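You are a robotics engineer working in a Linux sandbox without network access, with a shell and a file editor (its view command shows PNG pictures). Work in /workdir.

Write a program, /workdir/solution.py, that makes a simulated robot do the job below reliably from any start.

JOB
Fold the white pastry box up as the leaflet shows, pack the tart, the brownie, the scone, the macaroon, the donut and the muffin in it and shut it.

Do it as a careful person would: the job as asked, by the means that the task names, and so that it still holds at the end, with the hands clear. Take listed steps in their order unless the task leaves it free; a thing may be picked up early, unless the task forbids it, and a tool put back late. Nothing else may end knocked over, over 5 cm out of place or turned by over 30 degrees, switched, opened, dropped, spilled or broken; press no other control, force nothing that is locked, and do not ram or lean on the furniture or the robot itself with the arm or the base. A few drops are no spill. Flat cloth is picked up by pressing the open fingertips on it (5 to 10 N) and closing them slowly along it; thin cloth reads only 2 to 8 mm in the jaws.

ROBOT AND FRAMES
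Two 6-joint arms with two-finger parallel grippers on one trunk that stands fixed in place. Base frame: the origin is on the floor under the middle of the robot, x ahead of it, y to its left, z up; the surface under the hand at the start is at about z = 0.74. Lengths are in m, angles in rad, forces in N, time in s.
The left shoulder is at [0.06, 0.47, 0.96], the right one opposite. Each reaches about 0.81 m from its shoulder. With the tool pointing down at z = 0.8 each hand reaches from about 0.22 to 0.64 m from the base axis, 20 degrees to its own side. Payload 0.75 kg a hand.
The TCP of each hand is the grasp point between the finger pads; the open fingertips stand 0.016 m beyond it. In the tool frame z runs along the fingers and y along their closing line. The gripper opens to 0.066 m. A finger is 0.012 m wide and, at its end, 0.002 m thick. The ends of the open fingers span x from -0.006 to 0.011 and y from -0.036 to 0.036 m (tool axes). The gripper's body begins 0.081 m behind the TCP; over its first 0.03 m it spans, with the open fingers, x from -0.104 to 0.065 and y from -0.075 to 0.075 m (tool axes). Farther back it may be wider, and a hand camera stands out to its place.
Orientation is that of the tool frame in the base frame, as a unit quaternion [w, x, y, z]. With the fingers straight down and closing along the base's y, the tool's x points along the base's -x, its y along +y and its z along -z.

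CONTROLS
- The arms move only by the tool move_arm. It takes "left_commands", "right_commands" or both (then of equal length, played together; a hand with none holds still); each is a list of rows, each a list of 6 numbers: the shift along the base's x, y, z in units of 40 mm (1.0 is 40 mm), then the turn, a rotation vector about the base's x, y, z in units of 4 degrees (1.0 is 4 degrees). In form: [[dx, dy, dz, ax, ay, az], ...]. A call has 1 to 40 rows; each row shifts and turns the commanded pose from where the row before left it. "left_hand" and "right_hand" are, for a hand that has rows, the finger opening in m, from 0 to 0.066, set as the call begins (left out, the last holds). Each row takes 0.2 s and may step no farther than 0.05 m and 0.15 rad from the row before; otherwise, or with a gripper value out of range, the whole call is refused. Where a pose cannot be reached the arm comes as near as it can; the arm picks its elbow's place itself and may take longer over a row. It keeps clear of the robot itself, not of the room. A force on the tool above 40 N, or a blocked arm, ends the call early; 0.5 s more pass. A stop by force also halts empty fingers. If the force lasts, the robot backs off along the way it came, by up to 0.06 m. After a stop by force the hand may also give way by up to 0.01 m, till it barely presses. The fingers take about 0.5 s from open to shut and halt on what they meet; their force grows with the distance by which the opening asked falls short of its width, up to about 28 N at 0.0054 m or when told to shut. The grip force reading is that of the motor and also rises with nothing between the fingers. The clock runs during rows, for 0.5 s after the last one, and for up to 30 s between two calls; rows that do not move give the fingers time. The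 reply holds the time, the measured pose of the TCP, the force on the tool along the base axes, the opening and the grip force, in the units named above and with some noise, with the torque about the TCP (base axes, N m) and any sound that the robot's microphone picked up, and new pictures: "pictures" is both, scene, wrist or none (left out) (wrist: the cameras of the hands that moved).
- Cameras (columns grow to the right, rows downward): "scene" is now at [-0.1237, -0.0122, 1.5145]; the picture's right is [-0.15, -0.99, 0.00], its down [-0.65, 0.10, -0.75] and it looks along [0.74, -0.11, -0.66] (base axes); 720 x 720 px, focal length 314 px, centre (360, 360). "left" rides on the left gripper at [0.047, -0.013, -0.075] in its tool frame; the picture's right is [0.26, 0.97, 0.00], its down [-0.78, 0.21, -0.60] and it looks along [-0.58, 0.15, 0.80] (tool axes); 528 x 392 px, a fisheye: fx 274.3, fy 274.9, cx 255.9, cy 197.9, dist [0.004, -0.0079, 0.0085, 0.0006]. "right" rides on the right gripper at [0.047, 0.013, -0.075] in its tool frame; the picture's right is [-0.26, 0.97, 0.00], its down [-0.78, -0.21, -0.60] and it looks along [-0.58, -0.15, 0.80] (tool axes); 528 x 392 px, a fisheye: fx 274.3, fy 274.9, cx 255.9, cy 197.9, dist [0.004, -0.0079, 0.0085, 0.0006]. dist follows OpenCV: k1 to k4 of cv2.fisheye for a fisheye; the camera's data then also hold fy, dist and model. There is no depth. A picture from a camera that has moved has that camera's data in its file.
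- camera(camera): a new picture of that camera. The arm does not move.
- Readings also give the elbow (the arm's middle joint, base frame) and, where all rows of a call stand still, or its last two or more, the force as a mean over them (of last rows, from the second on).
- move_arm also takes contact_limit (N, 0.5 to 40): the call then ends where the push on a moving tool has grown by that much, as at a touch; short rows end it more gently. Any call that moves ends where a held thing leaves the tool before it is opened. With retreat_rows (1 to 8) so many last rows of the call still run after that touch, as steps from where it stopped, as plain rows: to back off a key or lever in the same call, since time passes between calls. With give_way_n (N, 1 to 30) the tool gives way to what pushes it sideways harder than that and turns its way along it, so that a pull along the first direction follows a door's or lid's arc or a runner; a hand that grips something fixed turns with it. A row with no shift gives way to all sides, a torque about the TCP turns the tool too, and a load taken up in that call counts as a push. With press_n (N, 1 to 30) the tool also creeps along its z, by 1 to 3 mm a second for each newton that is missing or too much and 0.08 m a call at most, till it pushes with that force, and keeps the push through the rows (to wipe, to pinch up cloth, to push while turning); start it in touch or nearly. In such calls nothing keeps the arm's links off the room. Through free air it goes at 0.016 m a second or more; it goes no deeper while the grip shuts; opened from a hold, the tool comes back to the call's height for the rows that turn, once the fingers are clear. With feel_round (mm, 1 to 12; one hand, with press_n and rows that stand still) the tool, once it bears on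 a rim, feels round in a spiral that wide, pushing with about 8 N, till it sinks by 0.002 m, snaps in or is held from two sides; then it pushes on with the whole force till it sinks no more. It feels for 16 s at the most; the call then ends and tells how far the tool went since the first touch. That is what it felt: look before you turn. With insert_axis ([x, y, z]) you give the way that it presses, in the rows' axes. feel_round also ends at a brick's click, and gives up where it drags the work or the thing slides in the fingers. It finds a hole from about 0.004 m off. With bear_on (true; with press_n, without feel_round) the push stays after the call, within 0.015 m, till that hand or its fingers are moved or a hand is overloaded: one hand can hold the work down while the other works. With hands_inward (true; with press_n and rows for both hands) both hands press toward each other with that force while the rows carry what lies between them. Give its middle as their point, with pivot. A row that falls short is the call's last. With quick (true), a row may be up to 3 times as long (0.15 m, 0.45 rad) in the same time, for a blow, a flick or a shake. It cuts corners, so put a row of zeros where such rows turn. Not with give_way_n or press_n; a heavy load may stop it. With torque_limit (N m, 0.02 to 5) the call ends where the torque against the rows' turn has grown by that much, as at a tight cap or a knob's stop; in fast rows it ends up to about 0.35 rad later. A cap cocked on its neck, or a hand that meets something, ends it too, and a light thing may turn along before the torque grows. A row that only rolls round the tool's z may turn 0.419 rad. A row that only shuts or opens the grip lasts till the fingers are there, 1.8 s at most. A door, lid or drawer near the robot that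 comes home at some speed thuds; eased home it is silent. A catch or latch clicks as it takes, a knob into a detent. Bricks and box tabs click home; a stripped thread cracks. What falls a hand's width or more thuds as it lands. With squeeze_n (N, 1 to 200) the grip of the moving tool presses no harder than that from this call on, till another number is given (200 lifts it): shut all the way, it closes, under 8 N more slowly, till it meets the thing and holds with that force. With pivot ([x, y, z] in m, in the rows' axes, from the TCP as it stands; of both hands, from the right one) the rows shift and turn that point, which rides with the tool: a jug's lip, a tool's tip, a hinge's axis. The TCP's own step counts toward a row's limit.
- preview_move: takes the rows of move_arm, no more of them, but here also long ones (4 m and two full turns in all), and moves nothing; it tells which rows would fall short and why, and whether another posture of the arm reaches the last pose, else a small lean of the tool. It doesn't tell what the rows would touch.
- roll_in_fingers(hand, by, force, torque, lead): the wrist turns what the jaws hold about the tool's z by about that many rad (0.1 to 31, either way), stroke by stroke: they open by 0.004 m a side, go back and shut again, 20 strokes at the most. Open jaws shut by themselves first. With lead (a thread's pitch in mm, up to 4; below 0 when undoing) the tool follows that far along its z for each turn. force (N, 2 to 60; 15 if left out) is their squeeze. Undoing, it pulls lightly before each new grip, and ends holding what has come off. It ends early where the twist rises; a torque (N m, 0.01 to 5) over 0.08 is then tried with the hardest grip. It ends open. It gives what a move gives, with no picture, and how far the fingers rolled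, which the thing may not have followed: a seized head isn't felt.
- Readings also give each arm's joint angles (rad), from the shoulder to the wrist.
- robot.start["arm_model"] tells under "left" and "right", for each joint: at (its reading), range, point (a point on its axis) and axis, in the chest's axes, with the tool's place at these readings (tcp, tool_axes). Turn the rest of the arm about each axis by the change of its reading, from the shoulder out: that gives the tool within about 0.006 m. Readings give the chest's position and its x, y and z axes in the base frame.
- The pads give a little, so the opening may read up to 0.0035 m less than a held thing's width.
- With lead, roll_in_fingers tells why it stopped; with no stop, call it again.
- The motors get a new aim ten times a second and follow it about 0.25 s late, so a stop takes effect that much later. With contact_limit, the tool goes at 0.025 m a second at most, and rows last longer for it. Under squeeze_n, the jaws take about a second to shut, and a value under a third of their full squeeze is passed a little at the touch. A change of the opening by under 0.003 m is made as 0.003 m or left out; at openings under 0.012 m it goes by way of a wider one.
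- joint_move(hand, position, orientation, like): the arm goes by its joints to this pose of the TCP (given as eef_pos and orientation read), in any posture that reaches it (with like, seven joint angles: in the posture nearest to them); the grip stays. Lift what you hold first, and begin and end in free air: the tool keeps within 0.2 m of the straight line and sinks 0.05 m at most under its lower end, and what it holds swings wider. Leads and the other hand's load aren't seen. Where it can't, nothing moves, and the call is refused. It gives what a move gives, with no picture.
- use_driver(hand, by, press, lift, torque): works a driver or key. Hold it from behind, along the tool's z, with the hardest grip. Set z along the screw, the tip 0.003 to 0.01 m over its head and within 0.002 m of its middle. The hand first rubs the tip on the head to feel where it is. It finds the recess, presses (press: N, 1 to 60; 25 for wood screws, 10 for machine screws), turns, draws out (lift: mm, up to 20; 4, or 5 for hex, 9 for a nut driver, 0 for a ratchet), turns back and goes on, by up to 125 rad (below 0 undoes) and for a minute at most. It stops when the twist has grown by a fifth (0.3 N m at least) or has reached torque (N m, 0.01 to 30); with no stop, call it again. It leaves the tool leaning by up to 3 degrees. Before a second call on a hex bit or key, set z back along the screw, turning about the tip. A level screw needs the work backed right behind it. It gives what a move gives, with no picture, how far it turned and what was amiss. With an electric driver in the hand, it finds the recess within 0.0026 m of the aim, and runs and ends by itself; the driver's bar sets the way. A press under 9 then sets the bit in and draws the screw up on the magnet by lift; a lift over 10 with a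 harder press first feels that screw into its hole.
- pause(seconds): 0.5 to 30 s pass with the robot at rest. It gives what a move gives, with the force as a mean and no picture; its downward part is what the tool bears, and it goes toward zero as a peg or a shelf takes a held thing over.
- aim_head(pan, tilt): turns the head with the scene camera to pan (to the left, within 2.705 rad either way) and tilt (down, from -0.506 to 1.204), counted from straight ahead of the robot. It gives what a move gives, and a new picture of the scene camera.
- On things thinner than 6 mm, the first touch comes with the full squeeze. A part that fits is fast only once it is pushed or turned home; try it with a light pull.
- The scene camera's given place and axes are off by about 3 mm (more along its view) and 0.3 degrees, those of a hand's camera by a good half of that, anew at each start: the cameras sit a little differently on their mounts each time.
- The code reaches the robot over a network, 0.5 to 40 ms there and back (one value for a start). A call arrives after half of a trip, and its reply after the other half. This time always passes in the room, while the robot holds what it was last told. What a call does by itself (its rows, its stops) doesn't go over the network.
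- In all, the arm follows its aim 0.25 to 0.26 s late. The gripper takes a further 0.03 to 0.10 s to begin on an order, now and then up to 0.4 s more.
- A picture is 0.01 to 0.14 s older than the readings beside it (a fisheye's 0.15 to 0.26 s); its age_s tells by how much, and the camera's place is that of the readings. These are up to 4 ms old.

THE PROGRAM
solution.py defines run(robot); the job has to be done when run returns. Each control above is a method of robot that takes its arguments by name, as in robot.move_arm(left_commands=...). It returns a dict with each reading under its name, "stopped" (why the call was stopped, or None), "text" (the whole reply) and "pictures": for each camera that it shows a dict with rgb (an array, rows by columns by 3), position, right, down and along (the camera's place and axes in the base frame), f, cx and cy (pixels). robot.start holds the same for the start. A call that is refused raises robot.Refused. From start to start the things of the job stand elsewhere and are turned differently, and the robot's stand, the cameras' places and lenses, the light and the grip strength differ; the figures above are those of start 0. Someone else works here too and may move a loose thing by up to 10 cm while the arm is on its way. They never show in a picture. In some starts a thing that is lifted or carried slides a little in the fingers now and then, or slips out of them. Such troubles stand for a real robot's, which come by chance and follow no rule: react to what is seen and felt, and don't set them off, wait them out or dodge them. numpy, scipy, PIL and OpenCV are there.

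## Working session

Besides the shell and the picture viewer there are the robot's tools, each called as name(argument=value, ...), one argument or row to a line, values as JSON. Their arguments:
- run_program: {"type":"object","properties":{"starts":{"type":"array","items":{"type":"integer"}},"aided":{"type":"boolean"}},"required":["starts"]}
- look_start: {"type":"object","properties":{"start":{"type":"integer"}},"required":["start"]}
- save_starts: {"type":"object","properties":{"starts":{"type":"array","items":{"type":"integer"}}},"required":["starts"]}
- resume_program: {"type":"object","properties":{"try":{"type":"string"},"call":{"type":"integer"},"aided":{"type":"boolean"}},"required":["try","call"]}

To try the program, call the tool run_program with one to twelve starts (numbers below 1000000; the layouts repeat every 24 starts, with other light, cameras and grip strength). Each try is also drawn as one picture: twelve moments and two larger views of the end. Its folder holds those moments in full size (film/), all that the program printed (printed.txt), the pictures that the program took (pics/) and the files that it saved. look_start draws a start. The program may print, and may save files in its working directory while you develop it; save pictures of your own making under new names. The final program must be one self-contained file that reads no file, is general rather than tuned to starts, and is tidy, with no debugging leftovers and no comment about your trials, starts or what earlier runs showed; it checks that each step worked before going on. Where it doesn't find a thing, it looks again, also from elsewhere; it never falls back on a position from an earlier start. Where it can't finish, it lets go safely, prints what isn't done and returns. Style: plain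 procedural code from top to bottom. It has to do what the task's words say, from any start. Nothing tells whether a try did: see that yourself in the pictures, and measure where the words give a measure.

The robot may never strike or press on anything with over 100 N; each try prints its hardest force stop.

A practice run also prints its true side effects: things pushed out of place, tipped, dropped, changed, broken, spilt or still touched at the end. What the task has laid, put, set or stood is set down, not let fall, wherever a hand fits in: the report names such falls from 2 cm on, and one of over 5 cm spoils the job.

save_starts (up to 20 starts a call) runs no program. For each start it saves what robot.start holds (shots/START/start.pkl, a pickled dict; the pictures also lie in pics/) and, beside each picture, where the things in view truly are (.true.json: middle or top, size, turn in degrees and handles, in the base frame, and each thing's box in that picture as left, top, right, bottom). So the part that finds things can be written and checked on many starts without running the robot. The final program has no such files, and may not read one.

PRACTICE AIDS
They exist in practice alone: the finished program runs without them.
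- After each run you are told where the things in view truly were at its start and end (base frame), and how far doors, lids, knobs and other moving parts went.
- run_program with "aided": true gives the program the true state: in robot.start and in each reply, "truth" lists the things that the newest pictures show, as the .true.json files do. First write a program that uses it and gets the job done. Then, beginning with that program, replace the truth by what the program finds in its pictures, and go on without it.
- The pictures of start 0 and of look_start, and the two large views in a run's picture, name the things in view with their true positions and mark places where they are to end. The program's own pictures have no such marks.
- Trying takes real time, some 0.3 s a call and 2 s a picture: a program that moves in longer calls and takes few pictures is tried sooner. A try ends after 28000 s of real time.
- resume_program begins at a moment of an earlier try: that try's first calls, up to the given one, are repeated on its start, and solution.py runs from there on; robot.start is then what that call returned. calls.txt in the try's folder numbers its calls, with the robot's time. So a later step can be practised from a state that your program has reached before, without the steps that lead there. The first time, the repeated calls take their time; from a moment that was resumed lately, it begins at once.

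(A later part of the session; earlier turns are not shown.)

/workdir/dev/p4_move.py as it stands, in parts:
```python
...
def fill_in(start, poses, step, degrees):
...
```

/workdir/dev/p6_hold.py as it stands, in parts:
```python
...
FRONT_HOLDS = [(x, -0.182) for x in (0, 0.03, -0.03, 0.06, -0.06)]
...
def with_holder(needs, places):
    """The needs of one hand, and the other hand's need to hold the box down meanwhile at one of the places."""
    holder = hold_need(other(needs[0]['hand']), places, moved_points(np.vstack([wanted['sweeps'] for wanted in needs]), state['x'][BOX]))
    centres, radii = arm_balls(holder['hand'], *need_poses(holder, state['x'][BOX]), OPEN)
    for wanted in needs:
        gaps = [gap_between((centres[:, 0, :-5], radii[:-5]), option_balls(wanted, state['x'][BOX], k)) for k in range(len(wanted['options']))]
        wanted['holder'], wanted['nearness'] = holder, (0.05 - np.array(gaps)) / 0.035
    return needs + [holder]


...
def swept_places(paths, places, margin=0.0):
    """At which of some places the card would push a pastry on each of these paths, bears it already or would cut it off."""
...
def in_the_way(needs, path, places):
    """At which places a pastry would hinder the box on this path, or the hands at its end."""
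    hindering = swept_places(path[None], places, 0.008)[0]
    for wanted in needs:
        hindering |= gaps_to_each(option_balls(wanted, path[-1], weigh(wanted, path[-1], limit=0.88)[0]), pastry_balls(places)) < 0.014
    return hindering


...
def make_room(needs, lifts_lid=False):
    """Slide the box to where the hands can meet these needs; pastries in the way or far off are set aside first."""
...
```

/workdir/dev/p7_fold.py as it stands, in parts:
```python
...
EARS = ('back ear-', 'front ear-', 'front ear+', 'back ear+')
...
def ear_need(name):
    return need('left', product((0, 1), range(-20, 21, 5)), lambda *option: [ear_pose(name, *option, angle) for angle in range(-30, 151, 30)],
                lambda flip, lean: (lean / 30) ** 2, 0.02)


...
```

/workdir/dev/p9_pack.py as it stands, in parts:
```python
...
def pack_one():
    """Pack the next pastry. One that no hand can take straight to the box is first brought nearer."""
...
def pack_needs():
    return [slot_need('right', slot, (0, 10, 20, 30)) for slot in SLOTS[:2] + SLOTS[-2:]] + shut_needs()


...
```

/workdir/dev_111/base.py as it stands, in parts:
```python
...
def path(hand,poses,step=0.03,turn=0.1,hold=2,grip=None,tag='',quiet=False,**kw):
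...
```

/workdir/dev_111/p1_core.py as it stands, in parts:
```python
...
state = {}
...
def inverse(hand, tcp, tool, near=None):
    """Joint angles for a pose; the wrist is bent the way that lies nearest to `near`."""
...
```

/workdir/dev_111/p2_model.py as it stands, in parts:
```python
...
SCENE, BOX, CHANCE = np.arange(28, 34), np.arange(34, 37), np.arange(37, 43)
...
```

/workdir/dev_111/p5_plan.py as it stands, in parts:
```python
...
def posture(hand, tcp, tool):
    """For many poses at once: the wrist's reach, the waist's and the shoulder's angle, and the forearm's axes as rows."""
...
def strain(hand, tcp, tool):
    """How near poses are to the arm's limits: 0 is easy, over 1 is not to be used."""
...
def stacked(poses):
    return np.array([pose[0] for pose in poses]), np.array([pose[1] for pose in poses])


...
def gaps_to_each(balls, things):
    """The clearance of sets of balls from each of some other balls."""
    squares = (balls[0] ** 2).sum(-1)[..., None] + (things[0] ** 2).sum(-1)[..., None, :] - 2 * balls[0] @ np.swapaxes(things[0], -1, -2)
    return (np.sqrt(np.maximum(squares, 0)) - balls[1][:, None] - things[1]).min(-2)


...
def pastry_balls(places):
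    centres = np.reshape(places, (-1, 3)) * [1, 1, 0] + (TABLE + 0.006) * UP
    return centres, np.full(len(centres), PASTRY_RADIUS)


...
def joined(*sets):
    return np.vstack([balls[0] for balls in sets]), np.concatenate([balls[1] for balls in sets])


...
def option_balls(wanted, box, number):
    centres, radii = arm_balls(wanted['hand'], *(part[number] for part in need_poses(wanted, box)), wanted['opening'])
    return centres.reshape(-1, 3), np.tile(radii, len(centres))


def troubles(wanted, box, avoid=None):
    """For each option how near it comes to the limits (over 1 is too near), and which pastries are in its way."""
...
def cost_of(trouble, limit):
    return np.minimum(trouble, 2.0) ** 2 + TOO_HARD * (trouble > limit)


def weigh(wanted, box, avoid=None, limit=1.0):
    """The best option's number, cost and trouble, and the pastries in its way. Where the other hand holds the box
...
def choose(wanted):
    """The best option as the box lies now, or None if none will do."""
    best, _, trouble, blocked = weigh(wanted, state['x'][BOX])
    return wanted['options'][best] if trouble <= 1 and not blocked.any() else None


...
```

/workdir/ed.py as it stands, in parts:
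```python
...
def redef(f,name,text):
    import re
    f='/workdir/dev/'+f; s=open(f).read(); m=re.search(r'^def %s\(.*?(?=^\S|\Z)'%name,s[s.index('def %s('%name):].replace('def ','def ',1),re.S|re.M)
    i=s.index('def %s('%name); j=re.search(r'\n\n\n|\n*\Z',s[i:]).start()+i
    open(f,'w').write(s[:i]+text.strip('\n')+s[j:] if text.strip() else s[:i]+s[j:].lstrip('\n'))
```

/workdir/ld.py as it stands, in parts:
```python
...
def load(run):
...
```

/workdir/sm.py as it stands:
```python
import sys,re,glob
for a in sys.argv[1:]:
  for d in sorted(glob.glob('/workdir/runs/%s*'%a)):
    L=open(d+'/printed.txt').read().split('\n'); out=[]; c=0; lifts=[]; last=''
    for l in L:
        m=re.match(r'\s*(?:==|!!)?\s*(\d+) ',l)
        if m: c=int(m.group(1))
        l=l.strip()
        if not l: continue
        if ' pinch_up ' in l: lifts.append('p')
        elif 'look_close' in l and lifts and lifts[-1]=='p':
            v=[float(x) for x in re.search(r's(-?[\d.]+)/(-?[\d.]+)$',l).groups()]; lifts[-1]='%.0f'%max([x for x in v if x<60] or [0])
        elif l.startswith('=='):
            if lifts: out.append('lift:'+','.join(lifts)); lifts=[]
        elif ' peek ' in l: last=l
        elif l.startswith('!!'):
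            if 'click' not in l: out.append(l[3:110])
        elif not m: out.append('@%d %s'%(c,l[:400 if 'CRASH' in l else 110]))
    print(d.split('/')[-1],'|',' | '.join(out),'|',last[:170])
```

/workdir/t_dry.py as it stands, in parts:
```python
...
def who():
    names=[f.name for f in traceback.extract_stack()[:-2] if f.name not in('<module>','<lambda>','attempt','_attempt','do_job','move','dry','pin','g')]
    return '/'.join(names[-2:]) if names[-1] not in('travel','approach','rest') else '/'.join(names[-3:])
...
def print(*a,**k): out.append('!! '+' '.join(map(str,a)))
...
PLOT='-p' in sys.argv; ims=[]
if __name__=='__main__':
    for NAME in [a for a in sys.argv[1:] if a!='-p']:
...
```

View /workdir/pics/m.png

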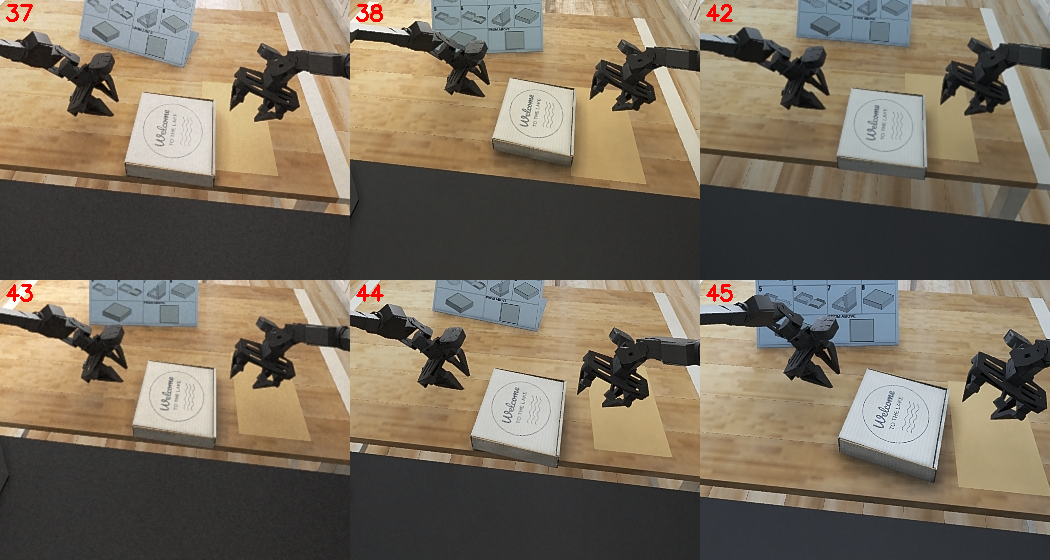

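```bash
cd /workdir; cp -r dev dev_116; python sm.py 116 | tr '|' '\n' | grep -v "left the tool" | cut -c1-130 | tr '\n' '|'; echo; cat > t_h2.py <<'E'
from ld import *
for f in ('15:2','15:3'):
    fs=sorted(glob.glob(f'/tmp/dry_{f}_fold_ear*.pkl'),key=lambda p:__import__('os').path.getmtime(p)); print(fs[-1])
    state.update(pickle.load(open(fs[-1],'rb')))
    name=[n for n in EARS if n.replace(' ','') in fs[-1]][0]
    w,h=with_holder([ear_need(name)],FRONT_HOLDS); box=state['x'][BOX]
    b,c,t,bl=weigh(w,box); print(name,box,w['options'][b],c,t,bl,choose(h))
    avoid=option_balls(w,box,b); T,B=troubles(h,box,avoid); k=weigh(h,box,avoid); print(k, h['options'][k[0]])
    for j in np.argsort(T)[:5]: print(h['options'][j],'%.2f'%T[j],B[j].sum(),'near %.2f alone %.2f'%(w['nearness'][b][j],troubles(h,box)[0][j]))
    hold_=np.maximum(w['nearness'][b],troubles(h,box)[0]); j=hold_.argmin(); print('approx best',h['options'][j],hold_[j],T[j],B[j].sum())
E
python t_h2.py
```

```text
116_start37 | lift:2,13 | lift:4,14 | @412 pressing in the wings: the wing does not stay in | @591 The box is folded, packed and shut. | @591 END 593 1180.5 | 591 peek cpu 3  box(344,37,-2.5)|116_start38 | lift:1,11 | 134 ['stopped in row 2 (left hand): the force on the tool passed its limit at 40 N (the readings are from a | @134 folding up the other side wall: stopped in row 2 (left hand): the force on the tool passed its limit at 40 N ( | lift:2,13 | @592 The box is folded, packed and shut. | @592 END 594 1213.0 | 592 peek cpu 3  box(363,5,-7.1)|116_start42 | lift:2,12 | lift:-0,-0,-0,3,12 | @643 packing the pastries: the pastry is not where it was | @683 The box is folded, packed and shut. | @683 END 685 1408.7 | 683 peek cpu 3  box(380,17,-1.9)|116_start43 | lift:0,2,12 | lift:-0,-1,-0,-0,-0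,1,12 | @614 packing the pastries: the pastry is not where it was | @675 The box is folded, packed and shut. | @675 END 677 1373.6 | 675 peek cpu 3  box(344,39,-2.4)|116_start44 | lift:2,13 | lift:-0,3,13 | @548 The box is folded, packed and shut. | @548 END 550 1097.9 | 548 peek cpu 3  box(344,47,-7.0)|116_start45 | @198 folding up a side wall: the side wall stays on the table | lift:0,0,0,0,0,0,0,0,1,12 | lift:0,0,0,-0,-0,0,12 | @914 The box is folded, packed and shut. | @914 END 916 1614.0 | 914 peek cpu 4  box(404,-0,-12.6)|
/tmp/dry_15:2_fold_earfrontear-.pkl
front ear- [0.4 0.1 0.5] (0, 10) 1.312055148104776 0.8424652906041354 [False False False False False False] ((0, -0.182), 45, 32)
(np.int64(111), np.float64(7.665000643293954), np.float64(1.2080836144569644), array([False, False, False, False, False, False])) ((0.03, -0.182), 60, 32)
((0.06, -0.182), 45, 46) 1.04 2 near 0.84 alone 0.77
((0.03, -0.182), 60, 46) 1.09 2 near 1.09 alone 0.71
((0.03, -0.182), 60, 32) 1.21 0 near 1.21 alone 0.96
((0.06, -0.182), 45, 39) 1.22 1 near 1.13 alone 0.94
((0.03, -0.182), 60, 39) 1.23 1 near 1.23 alone 0.77
approx best ((0.06, -0.182), 45, 46) 0.8424652906041354 1.0357964566452136 2
/tmp/dry_15:3_fold_earfrontear-.pkl
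front ear- [0.4 0.1 0.5] (0, 10) 1.6065662898887045 0.948079983506302 [False False False False False False] ((0, -0.182), 0, 32)
(np.int64(111), np.float64(7.673809624112083), np.float64(1.2080836144570557), array([False, False, False, False, False, False])) ((0.03, -0.182), 60, 32)
((0.06, -0.182), 45, 46) 1.08 2 near 0.84 alone 0.95
((0.03, -0.182), 60, 46) 1.09 2 near 1.09 alone 0.89
((0.03, -0.182), 60, 32) 1.21 0 near 1.21 alone 1.20
((0.03, -0.182), 60, 39) 1.23 1 near 1.23 alone 0.98
((0.06, -0.182), 45, 39) 1.28 1 near 1.13 alone 1.16
approx best ((0.06, -0.182), 45, 46) 0.948079983506302 1.0750644702762513 2
```

```bash
cd /workdir; python - <<'E'
from ed import *
redef('p5_plan.py','weigh','''def weigh_holder(wanted, box, limit):
    """For each option of a need, the best way for the other hand to hold the box meanwhile: its number,
    what it costs that hand to keep clear, its trouble, and the pastries in its way."""
    alone, blocked = troubles(wanted['holder'], box)
    trouble = np.maximum(np.vstack([wanted['nearness'], alone]), alone)
    cost = cost_of(trouble, limit) + wanted['holder']['dislike'] + blocked.sum(1)
    best = cost[:-1].argmin(1)
    return best, cost[:-1].min(1) - cost[-1].min(), trouble[np.arange(len(best)), best], blocked[best]


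def weigh(wanted, box, avoid=None, limit=1.0):
    """The best option's number, cost and trouble, and the pastries in its way."""
    trouble, blocked = troubles(wanted, box, avoid)
    cost = cost_of(trouble, limit) + wanted['dislike']
    rank = cost + blocked.sum(1)
    if 'holder' in wanted:
        _, extra, holding, cramped = weigh_holder(wanted, box, limit)
        rank, cost, trouble, blocked = rank + extra, cost + extra, np.maximum(trouble, holding), blocked | cramped
    best = rank.argmin()
    return best, cost[best], trouble[best], blocked[best]
''')
redef('p6_hold.py','in_the_way','''def in_the_way(needs, path, places):
    """At which places a pastry would hinder the box on this path, or the hands at its end."""
    box, balls = path[-1], []
    for wanted in needs:
        best = weigh(wanted, box, limit=0.88)[0]
        balls.append(option_balls(wanted, box, best))
        if 'holder' in wanted:
            balls.append(option_balls(wanted['holder'], box, weigh_holder(wanted, box, 0.88)[0][best]))
    return swept_places(path[None], places, 0.008)[0] | (gaps_to_each(joined(*balls), pastry_balls(places)) < 0.014)
''')
E
cat > t_st.py <<'E'
exec(open('/workdir/t_dry.py').read().replace("if __name__=='__main__':","if 0:"))
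_mv=move
def move(paths,*a,**k):
    for h,p in paths.items():
        tcp,tool=stacked(fill_in(state['arm'][h]['goal'],p,0.022,5)); s=strain(h,tcp,tool); j=s.argmax()
        if s[j]>1.2:
            q=inverse(h,tcp[j],tool[j]); sys.stdout.write('%s %s %d/%d s%.2f q%s reach %.3f tcp%s lean %.0f\n'%(who(),h,j,len(s),s[j],q*57.3,posture(h,tcp[j],tool[j])[0],tcp[j]*1000,np.degrees(np.arccos(-tool[j][2,2]))))
    _mv(paths,*a,**k)
for NAME in sys.argv[1:]:
    state.update(pickle.load(open(f'/tmp/dry_{NAME}_lambdaforpacking.pkl','rb'))); rng=np.random.default_rng(0)
    class R: Refused=ZeroDivisionError
    state['robot']=R; make_room(pack_needs(),True)
    while state['loose']: pack_one()
E
python t_st.py 15:1 8 8:2
```

```text
carry_pastry/set_down right 2/3 s1.89 q[ 62.7  74.7  12.  -19.1 117.2 139.2] reach 0.611 tcp[354.2 -27.3 826.5] lean 30
carry_pastry/carry_pastry/travel right 0/29 s1.89 q[ 62.7  74.7  12.  -19.1 117.2 139.2] reach 0.606 tcp[352.  -31.7 826.1] lean 30
carry_pastry/set_down right 1/2 s1.25 q[ 58.   66.9  25.4 -13.  109.2 147.8] reach 0.601 tcp[375.  -46.2 829.2] lean 25
carry_pastry/carry_pastry/travel right 0/28 s1.25 q[ 58.   66.9  25.4 -13.  109.2 147.8] reach 0.601 tcp[375.  -46.2 829.2] lean 25
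```

```bash
cd /workdir && ls && wc -l dev/p*_*.py && cat dev/p9_pack.py
```

```text
an_cal.py
an_f.py
an_id.py
an_k.py
an_k2.py
an_k3.py
blank_mosaic.npy
cam.py
dev
dev_076
dev_080
dev_098
dev_103
dev_111
dev_116
dev_old
ed.py
edit1.py
edit2.py
edit3.py
edit4.py
edit5.py
ends.py
fing.py
fit0.py
g1.py
l2.sh
last.sh
ld.py
lg.sh
mk.sh
mke.sh
montage.py
o1.txt
o2.txt
pics
runs
shots
show.sh
sm.py
solution.py
st.sh
start0
sv.sh
t_b.py
t_dry.py
t_edge.py
t_f.py
t_far.py
t_fit.py
t_h2.py
t_hf.py
t_hold.py
t_lay.py
t_past.py
t_pk.py
t_pk2.py
t_plan.py
t_plot.py
t_r2.py
t_r3.py
t_rec.py
t_rec2.py
t_rf.py
t_room.py
t_s.py
t_s2.py
t_sc.py
t_st.py
t_v.py
t_vis.py
t_wp.py
top.py
true_pose.pkl
truthfit.py
wv.sh
   193 dev/p1_core.py
   373 dev/p2_model.py
   182 dev/p3_room.py
   246 dev/p4_move.py
   269 dev/p5_plan.py
   368 dev/p6_hold.py
   395 dev/p7_fold.py
   237 dev/p8_lid.py
   454 dev/p9_pack.py
  2717 total
# ---------------------------------------------------------------- finding the pastries

PASTRY_COUNT = 6
SLOTS = [(x, y) for y in (0.068, 0.006, -0.056) for x in (-0.042, 0.042)]


def view_pose(hand, place, swing, lean, height):
    """The hand's camera looks at a place on the table from this height."""
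    heading = outward_heading(hand, place) + np.radians(swing)
    way = about_z(heading)[:, 0]
    camera = np.r_[place[:2], TABLE] + height * (UP - way * np.tan(np.radians(26 + lean)))
    return tip_pose(camera, tool_axes(heading, way, lean), state['mount'][hand][0])


def view_need(hand, place, swing, lean, height):
    return need(hand, product((swing, 0.6 * swing, 0.2 * swing), range(lean, lean + 41, 10)),
                lambda *option: [view_pose(hand, place, *option, height)],
                lambda turned, leaning: abs(turned - swing) / 40 + (leaning - lean) / 40, OPEN, standing_card())


def view_from(hands, place, swing, lean, height):
    """A picture of a place by the hand that gets there best, or None."""
    needs = [view_need(hand, place, swing, lean, height) for hand in hands]
    wanted = min(needs, key=lambda entry: weigh(entry, state['x'][BOX])[1])
    hand, option = wanted['hand'], choose(wanted)
    if option is None:
        return None
    rest(other(hand))
    travel(hand, view_pose(hand, place, *option, height), 0.09, grip={hand: OPEN}, look=True)
    return hand_view(hand)


def is_near(place, places, distance):
    return any(np.linalg.norm(np.subtract(place[:2], there[:2])) < distance for there in places)


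def see_pastries(view, middles, least=0.47):
    """The pastries that a hand's picture shows round these places, the clearest first."""
    place_camera(view, state['x'])
    matches, found = [], []
    for middle in middles:
        places, score, turned = match_pastries(view, middle, (0.032, 0.032), 0.001, 0.02)
        best = np.unravel_index(score.argmax(), score.shape)
        matches.append({'at': places[best].copy(), 'turn': turned[best], 'score': score[best]})
    for match in sorted(matches, key=lambda entry: -entry['score']):
        if match['score'] > least and not is_near(match['at'], places_of(found), 0.038):
            found.append(match)
    return found


def is_in_box(place):
    return np.abs(in_box(place)[:2]).max() < SIDE_X


def inspect(place, offsets):
    """Have a hand look round a place; pastries that were not known yet join the loose ones."""
    view = view_from(HANDS, place, 0, 0, 0.17 + max(offsets) / 2)
    for pastry in [] if view is None else see_pastries(view, [place + [x, y, 0] for x, y in product(offsets, offsets)], 0.55):
        known = places_of(state['loose']) + [box_point(*slot) for slot in state['packed']]
        if not is_near(pastry['at'], known, 0.04) and within_table(pastry['at']) > 0 and gap_to_leaflet(pastry['at']) > 0.02:
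            state['loose'].append(pastry)


def missing_pastries():
    return PASTRY_COUNT - len(state['packed']) - len(state['loose'])


def find_pastries():
    """Look from above for the pastries that are not packed; a hand looks closer at doubtful places."""
    for hand in HANDS:
        rest(hand)
    known, state['loose'] = places_of(state['loose']), []
    spotted = spot_pastries(look_over(), missing_pastries() + 3)
    spotted = [entry for entry in spotted if not is_near(entry['at'], [box_point(*slot) for slot in state['packed']], 0.06)]
    sure = [entry for entry in spotted if entry['score'] > 0.45 and is_near(entry['at'], known, 0.015)]
    sure += [entry for entry in spotted if entry['score'] > 0.66 and not is_near(entry['at'], known + state['empty'], 0.015)]
    state['loose'] = sure[:missing_pastries()]
    for place in known + places_of(spotted):
        if missing_pastries() > 0 and not is_near(place, places_of(state['loose']), 0.04) and not is_near(place, state['empty'], 0.02):
            inspect(place, (0.0,))
            if not is_near(place, places_of(state['loose']), 0.04):
                state['empty'].append(place)


def search_table():
    """Go over the table with the hands' cameras till a pastry turns up."""
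    for x, y in product((0.3, 0.46, 0.62), (-0.05, -0.21, -0.37, 0.11, 0.27)):
        place = np.array([x, y, TABLE])
        if not state['loose'] and within_table(place) > -0.05 and not is_in_box(place):
            inspect(place, (-0.055, 0.0, 0.055))


def in_plain_view(view, place):
    """Whether a pastry at this place would show nearly whole in a picture."""
    ring = np.r_[place[:2], TABLE + PASTRY_MIDDLE] + [0.016 * about_z(angle)[:, 0] for angle in np.arange(8) * np.pi / 4]
    pixels = to_pixels(view, ring)
    if (pixels < 3).any() or (pixels > np.array(view['rgb'].shape[1::-1]) - 4).any():
        return False
    return not (behind_fingers(view, ring) | hidden_by_box(view, frames_with({}), ring, 0.0)).any()


def count_packed():
    """Look into the box from several sides, till each part of it was in plain view; a packed pastry whose place
    never was stays counted. One that lies where the wings or the flap come down counts as loose."""
    middles = [box_point(x, y) for x, y in product((-0.055, 0.0, 0.055), repeat=2)]
    found, unseen, unchecked = [], middles, [box_point(*slot) for slot in state['packed']]
    for number, (hand, swing) in enumerate((('left', 0), ('right', 0), ('left', 60), ('right', -60), ('left', -60), ('right', 60))):
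        view = view_from([hand], box_point(0, 0), swing, -15, 0.22) if unseen or number < 2 else None
        if view is not None:
            found += [pastry for pastry in see_pastries(view, middles, 0.6) if not is_near(pastry['at'], places_of(found), 0.035)]
            unseen, unchecked = ([place for place in places if not in_plain_view(view, place)] for places in (unseen, unchecked))
    state['loose'] = [pastry for pastry in state['loose'] if not is_in_box(pastry['at'])]
    state['packed'] = [tuple(in_box(place)[:2]) for place in unchecked if not is_near(place, places_of(found), 0.035)]
    for pastry in found:
        note_place(pastry)


def note_place(pastry):
    x, y, _ = in_box(pastry['at'])
    if abs(x) < 0.062 and -0.067 < y < 0.085:
        state['packed'].append((x, y))
    else:
        state['loose'].append(pastry)


# ---------------------------------------------------------------- carrying the pastries
# A grip is a place, a heading and a lean of the hand. The lean is kept while carrying, so the pastry stays level.

GRIP = np.array([0.003, 0.0, 0.0])
GRIP_HEIGHT, CARD_TOP, SOFT_SQUEEZE = 0.02, 0.0027, 3
LEANS = (0, 10, 20, 25, 30, 35, 40, 45, 50)


def pastry_pose(place, heading, lean, height=GRIP_HEIGHT):
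    return tip_pose([place[0], place[1], TABLE + height], tool_axes(heading, about_z(heading)[:, 0], lean), GRIP)


def hover_pose(*grip):
    tcp, tool = pastry_pose(*grip)
    return tcp - 0.075 * tool[:, 2], tool


def grip_need(hand, grips, dislike, opening=OPEN):
    return need(hand, grips, lambda *grip: [pastry_pose(*grip), pastry_pose(*grip, 0.09)], dislike, opening,
                joined(standing_card(), packed_pastries()))


def swing_of(hand, place, heading):
    return wrap(heading - outward_heading(hand, place))


def pick_need(hand, pastry, lean):
    """A round pastry can be taken from any side, a square one by two of its faces or a little askew."""
    headings = dict.fromkeys(outward_heading(hand, pastry['at']) + np.radians(np.arange(-90, 91, 5)), 0.0)
    if np.isfinite(pastry['turn']):
        headings = {pastry['turn'] + np.radians(side + askew): (askew / 12) ** 2 for side in range(0, 360, 90) for askew in range(-16, 17, 8)}
    return grip_need(hand, [(pastry['at'], heading, lean) for heading in headings],
                     lambda place, heading, _: headings[heading] + 0.3 * swing_of(hand, place, heading) ** 2 + (lean / 70) ** 2)


def slot_need(hand, slot, leans):
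    headings = [side + swing for side in (90, -90) for swing in (0, 12, -12, 24, -24)]
    return grip_need(hand, [(box_point(*slot), box_heading(heading), lean) for heading in headings for lean in leans],
                     lambda _, heading, lean: 3 * np.cos(heading - box_heading(0)) ** 2 + ((lean - leans[0]) / 50) ** 2, 0.058)


def spot_need(hand, spots, lean):
    """Ways to set a pastry down on the table; the spots map to how little each is liked."""
    return grip_need(hand, [(spot, outward_heading(hand, spot) + swing, lean) for spot in spots for swing in (0, 0.6, -0.6)],
                     lambda spot, heading, _: spots[spot] + 0.3 * swing_of(hand, spot, heading) ** 2)


def plan_carry(pastry, target_need):
    """The cost, the hand and the two grips of the best way to take a pastry to where `target_need(hand, lean)` wants it."""
    plans, loose = [(np.inf, None, None, None)], state['loose']
    state['loose'] = [entry for entry in loose if entry is not pastry]
    for hand, lean in product(HANDS, LEANS):
        cost, start = best_option(pick_need(hand, pastry, lean), [state['x'][BOX]])
        if cost < TOO_HARD:
            more, end = best_option(target_need(hand, lean), [state['x'][BOX]])
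            plans.append((cost + more if more < TOO_HARD else np.inf, hand, start, end))
    state['loose'] = loose
    return min(plans, key=lambda plan: plan[0])


def carry_poses(hand, start, end, height):
    """A straight way for a pastry that is held `height` over its foot: low, but over the others and over the walls."""
    card, poses, lifts = standing_card(), [], []
    first, last = np.array(start[0][:2]), np.array(end[0][:2])
    for share in np.linspace(0, 1, int(np.linalg.norm(last - first) / 0.02) + 2):
        place = first + share * (last - first)
        swing = (1 - share) * swing_of(hand, *start[:2]) + share * swing_of(hand, *end[:2])
        poses.append(pastry_pose(place, outward_heading(hand, place) + swing, start[2], height))
        below = card[0][np.linalg.norm(card[0][:, :2] - place, axis=1) < 0.038, 2] - TABLE
        options = max(0.042, below.max(initial=0) + 0.014) + np.arange(0, 0.1, 0.012)
        gaps = gap_between(arm_balls(hand, *stacked([(poses[-1][0] + lift * UP, poses[-1][1]) for lift in options]), OPEN), card)
        lifts.append(options[np.minimum(gaps, 0.006).argmax()])
    return [(tcp + max(lifts[max(k - 1, 0):k + 2]) * UP, tool) for k, (tcp, tool) in enumerate(poses)]


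def base_height(place):
    return CARD_TOP if lies_on_card(np.r_[place[:2], TABLE + PASTRY_MIDDLE]) else 0.0


def set_down(hand, grip, height):
    """Lower the held pastry onto its place, let go and look at it."""
    tcp, tool = pastry_pose(*grip, height + base_height(grip[0]) + 0.0005)
    move({hand: [(tcp + 0.012 * UP, tool)]}, step=0.012)
    move({hand: [(tcp, tool)]}, step=0.004, wait=1, touching=(hand,))
    check_jaws(hand, 'the pastry', 0.03, 0.062)
    state['arm'][hand]['holds'] = None
    set_jaws(hand, np.clip(jaws(hand)[0] + 0.01, 0.057, OPEN))
    move({hand: [(tcp + 0.035 * UP, tool)]}, step=0.008)
    move({hand: [hover_pose(*grip)]}, grip={hand: OPEN}, wait=1, look=True)
    return see_pastries(hand_view(hand), [grip[0]])


def carry_pastry(pastry, target_need):
    """Look at a pastry, take it gently and set it down where it is wanted. Returns it as it is seen there."""
    for number in range(3):
        cost, hand, start, end = plan_carry(pastry, target_need)
        if not np.isfinite(cost):
            raise Mishap('no hand can carry the pastry')
        if number and distance_to(hand, hover_pose(*start)) < 0.03:
            break
        rest(other(hand))
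        travel(hand, hover_pose(*start), grip={hand: OPEN}, squeeze_n=200, wait=1, look=True)
        seen = see_pastries(hand_view(hand), [pastry['at']])
        if not seen:
            state['loose'] = [entry for entry in state['loose'] if entry is not pastry]
            state['empty'].append(pastry['at'])
            raise Mishap('the pastry is not where it was')
        still = number and is_near(pastry['at'], [seen[0]['at']], 0.012)
        pastry.update(seen[0])
        if still:
            start = (pastry['at'], *start[1:])
            break
    else:
        raise Mishap('the pastry does not keep still in the pictures')
    tcp, tool = pastry_pose(*start, GRIP_HEIGHT + base_height(start[0]))
    move({hand: [(tcp - 0.045 * tool[:, 2], tool)]}, step=0.012)
    move({hand: [(tcp, tool)]}, step=0.007, wait=1)
    set_jaws(hand, 0.0, SOFT_SQUEEZE, 8)
    check_jaws(hand, 'the pastry', 0.03, 0.062)
    height = tip_now(hand, GRIP)[2] - TABLE - base_height(start[0])
    state['loose'] = [entry for entry in state['loose'] if entry is not pastry]
    state['arm'][hand]['holds'] = 'pastry'
    try:
        move({hand: carry_poses(hand, start, end, height)}, step=0.02, degrees=6)
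        check_jaws(hand, 'the pastry', 0.03, 0.062)
        seen = set_down(hand, end, height)
    except Mishap:
        if state['arm'][hand]['holds'] and jaws(hand)[0] > 0.03 and jaws(hand)[1] > 1:
            here = (tip_now(hand, GRIP), end[1], end[2])
            move({hand: carry_poses(hand, here, start, height)}, step=0.012)
            set_down(hand, start, height)
        raise
    if not seen:
        raise Mishap('the pastry is not where it was set down')
    return seen[0]


def free_spots():
    """Places on the table that are clear of the box and of the leaflet."""
    spots = np.array([(x, y, TABLE) for x in np.arange(0.26, 0.65, 0.022) for y in np.arange(-0.42, 0.22, 0.022)])
    spots = spots[(within_table(spots) > 0.04) & (gap_to_leaflet(spots) > 0.06)]
    return spots[~swept_places(np.tile(state['x'][BOX], (1, 3, 1)), spots, 0.012)[0]]


def set_aside(pastries, spots, hindering, home):
    """Take one of these pastries to a spot near `home` where it does not hinder, or at least a good way toward
    `home`, from where the other hand can go on. Returns whether that was possible."""
    away = np.linalg.norm(spots[:, :2] - home, axis=1)
    for hinders, pastry in product((False, True), sorted(pastries, key=lambda entry: np.linalg.norm(entry['at'][:2] - home))):
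        others = np.array([entry['at'] for entry in state['loose'] if entry is not pastry] + [(9.0, 9.0, 0.0)])
        room = np.linalg.norm(spots[:, None, :2] - others[:, :2], axis=-1).min(1)
        useful = away < np.linalg.norm(pastry['at'][:2] - home) - 0.08 if hinders else ~hindering
        dislike = 3 * away + np.clip((0.085 - room) / 0.03, 0, None)
        liked = {tuple(spots[k, :2]): dislike[k] for k in np.flatnonzero(useful & (room > 0.064))}
        if liked and np.isfinite(plan_carry(pastry, lambda hand, lean: spot_need(hand, liked, lean))[0]):
            placed = carry_pastry(pastry, lambda hand, lean: spot_need(hand, liked, lean))
            state['loose'].append(placed)
            return True
    return False


def free_slot():
    """The first slot that is still free, or else the roomiest place in the box."""
    places = np.array(SLOTS + list(product(np.linspace(-0.05, 0.05, 11), np.linspace(-0.058, 0.072, 14))))
    taken = np.array(state['packed'] + [in_box(entry['at'])[:2] for entry in state['loose']] + [(9.0, 9.0)])
    return tuple(places[np.minimum(np.linalg.norm(places[:, None] - taken, axis=-1).min(1), 0.054).argmax()])


def pack_one():
    """Pack the next pastry. One that no hand can take straight to the box is first brought nearer."""
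    if not state['loose']:
        count_packed()
        find_pastries()
        search_table()
    if len(state['packed']) >= PASTRY_COUNT:
        return
    if not state['loose']:
        raise Mishap('a pastry cannot be found')
    slot, order = free_slot(), sorted(state['loose'], key=lambda entry: np.linalg.norm(in_box(entry['at'])))
    for pastry in order:
        if np.isfinite(plan_carry(pastry, lambda hand, lean: slot_need(hand, slot, [lean]))[0]):
            try:
                return note_place(carry_pastry(pastry, lambda hand, lean: slot_need(hand, slot, [lean])))
            except Mishap:
                let_go()
                count_packed()
                find_pastries()
                raise
    spots = free_spots()
    if not set_aside(order, spots, np.ones(len(spots), bool), (0.34, -0.04)):
        make_room(pack_needs(), True)
        raise Mishap('no hand can take a pastry to the box')


def check_table():
    """If anything like a pastry still lies outside the box, count again."""
    for hand in HANDS:
        rest(hand)
    best = [entry for entry in spot_pastries(look_over(), PASTRY_COUNT + 1) if not is_in_box(entry['at'])][:1]
    if best and best[0]['score'] > 0.56:
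        view = view_from(HANDS, best[0]['at'], 0, 0, 0.17)
        if view is not None and see_pastries(view, places_of(best), 0.6):
            count_packed()
            state['packed'] = state['packed'][:PASTRY_COUNT - 1]
            find_pastries()


def pack_needs():
    return [slot_need('right', slot, (0, 10, 20, 30)) for slot in SLOTS[:2] + SLOTS[-2:]] + shut_needs()


# ---------------------------------------------------------------- the job

CHECK_VIEWS = {'left': ((0.08, -10, -10, 0.26), (-0.05, -45, 15, 0.2), (0.0, 35, -10, 0.2), (0.12, 20, 5, 0.2)),
               'right': ((-0.08, 20, 15, 0.24), (-0.1, -20, 25, 0.19), (-0.12, 45, 25, 0.18))}


def survey():
    """Find the blank and the table's edges; then each hand looks at the blank to learn where it truly is."""
    for hand in HANDS:
        fix_aim(hand)
    move({hand: [rest_pose(hand)] for hand in HANDS}, step=0.04)
    for pan, tilt in ((0.1, 0.55), (0.3, 0.7), (-0.1, 0.7)):
        view = make_view(take_reply(dict(state['reply'], **state['robot'].aim_head(pan=pan, tilt=tilt))), 'scene')
        reset(BOX, find_blank(view)[0], [0.02, 0.02, 0.05])
        count, share = fit_view(view, (4, 3, 2, 2))
        if count > 80 and share > 0.55:
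            break
    else:
        raise Mishap('the blank is not in sight')
    accept(view)
    find_room(view)
    for hand in HANDS:
        learnt = 0
        for y, swing, lean, height in CHECK_VIEWS[hand]:
            view = view_from([hand], box_point(0, y), swing, lean, height)
            if view is not None:
                look_over(0.0005)
                if fit_view(view, (12, 8, 5, 3, 2), None if learnt else rough_aim(view))[1] > 0.45:
                    accept(view)
                    learnt += 1
        if learnt < 2:
            raise Mishap(f'the {hand} hand cannot make out the blank')


def let_go():
    """Both hands leave what they hold or bear on, and rise clear of it."""
    for hand in HANDS:
        arm = state['arm'][hand]
        for _ in range(3):
            try:
                holds, arm['holds'] = arm['holds'], None
                if holds == 'box':
                    tip_box(0)
                if arm['opening'] < 0.02:
                    set_jaws(hand, min(jaws(hand)[0] + 0.024, OPEN))
                if is_pressing(hand):
                    lift_off(hand)
                points = card_points()
                if gap_between(standing_arm(hand), (points, np.zeros(len(points)))) < 0.025:
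                    draw_back(hand, 0.05, touching=(hand,))
                if not np.allclose(raised(arm['goal'], 0.06)[0], arm['goal'][0]):
                    move({hand: [raised(arm['goal'], 0.07)]})
                break
            except (Mishap, state['robot'].Refused) as mishap:
                print(f'while letting go: {mishap}')


def attempt(what, step, *arguments):
    state['empty'], state['wariness'] = [], 0.0
    for number in range(4):
        try:
            if number:
                let_go()
                look_over()
            return step(*arguments)
        except (Mishap, state['robot'].Refused, ValueError, IndexError) as mishap:
            print(f'{what}: {mishap}')
    raise GiveUp(what)


def do_job():
    attempt('finding the box', survey)
    first = attempt('choosing a side wall', easier_side)
    second = SIDES[1 - SIDES.index(first)]
    attempt('making room for a side wall', lambda: make_room(side_needs(first)))
    attempt('folding up a side wall', fold_side, first)
    attempt('making room for the other side wall', lambda: make_room(side_needs(second, ear_needs())))
    attempt('folding up the other side wall', fold_side, second)
    for name in EARS:
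        attempt('folding in the ears', fold_ear, name)
    for name in EARS[::-3]:
        attempt('pressing in the back ears', squeeze_ear, name)
    attempt('making room for the front wall', lambda: make_room(front_needs()))
    attempt('raising the front wall', raise_front)
    attempt('rolling the front wall', roll_front)
    attempt('making room for the lid', lambda: make_room(lid_needs(), True))
    for name in WINGS + ('flap',):
        attempt('folding up the wings and the flap', fold_rim, name)
    for name in WINGS:
        attempt('pressing in the wings', flatten_wing, name)
    attempt('raising the back wall', raise_back)
    attempt('making room for packing', lambda: make_room(pack_needs(), True))
    for _ in range(3 * PASTRY_COUNT):
        if len(state['packed']) < PASTRY_COUNT:
            attempt('packing the pastries', pack_one)
            if len(state['packed']) >= PASTRY_COUNT:
                attempt('checking the table', check_table)
    if len(state['packed']) < PASTRY_COUNT:
        raise GiveUp('packing the pastries')
    attempt('shutting the lid', shut_lid)


def run(robot):
    start_estimate()
    start_arms(robot)
    state.update({'mount': {hand: find_mount(make_view(robot.start, hand)) for hand in HANDS},
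                  'springy': {}, 'edges': [], 'leaflet': None, 'loose': [], 'packed': []})
    try:
        do_job()
        print('The box is folded, packed and shut.')
    except GiveUp as step:
        print(f'Not done: {step}, and all that follows it.')
    let_go()
    for hand in HANDS:
        try:
            rest(hand)
        except (Mishap, robot.Refused) as mishap:
            print(f'The {hand} hand stays where it is: {mishap}')
```

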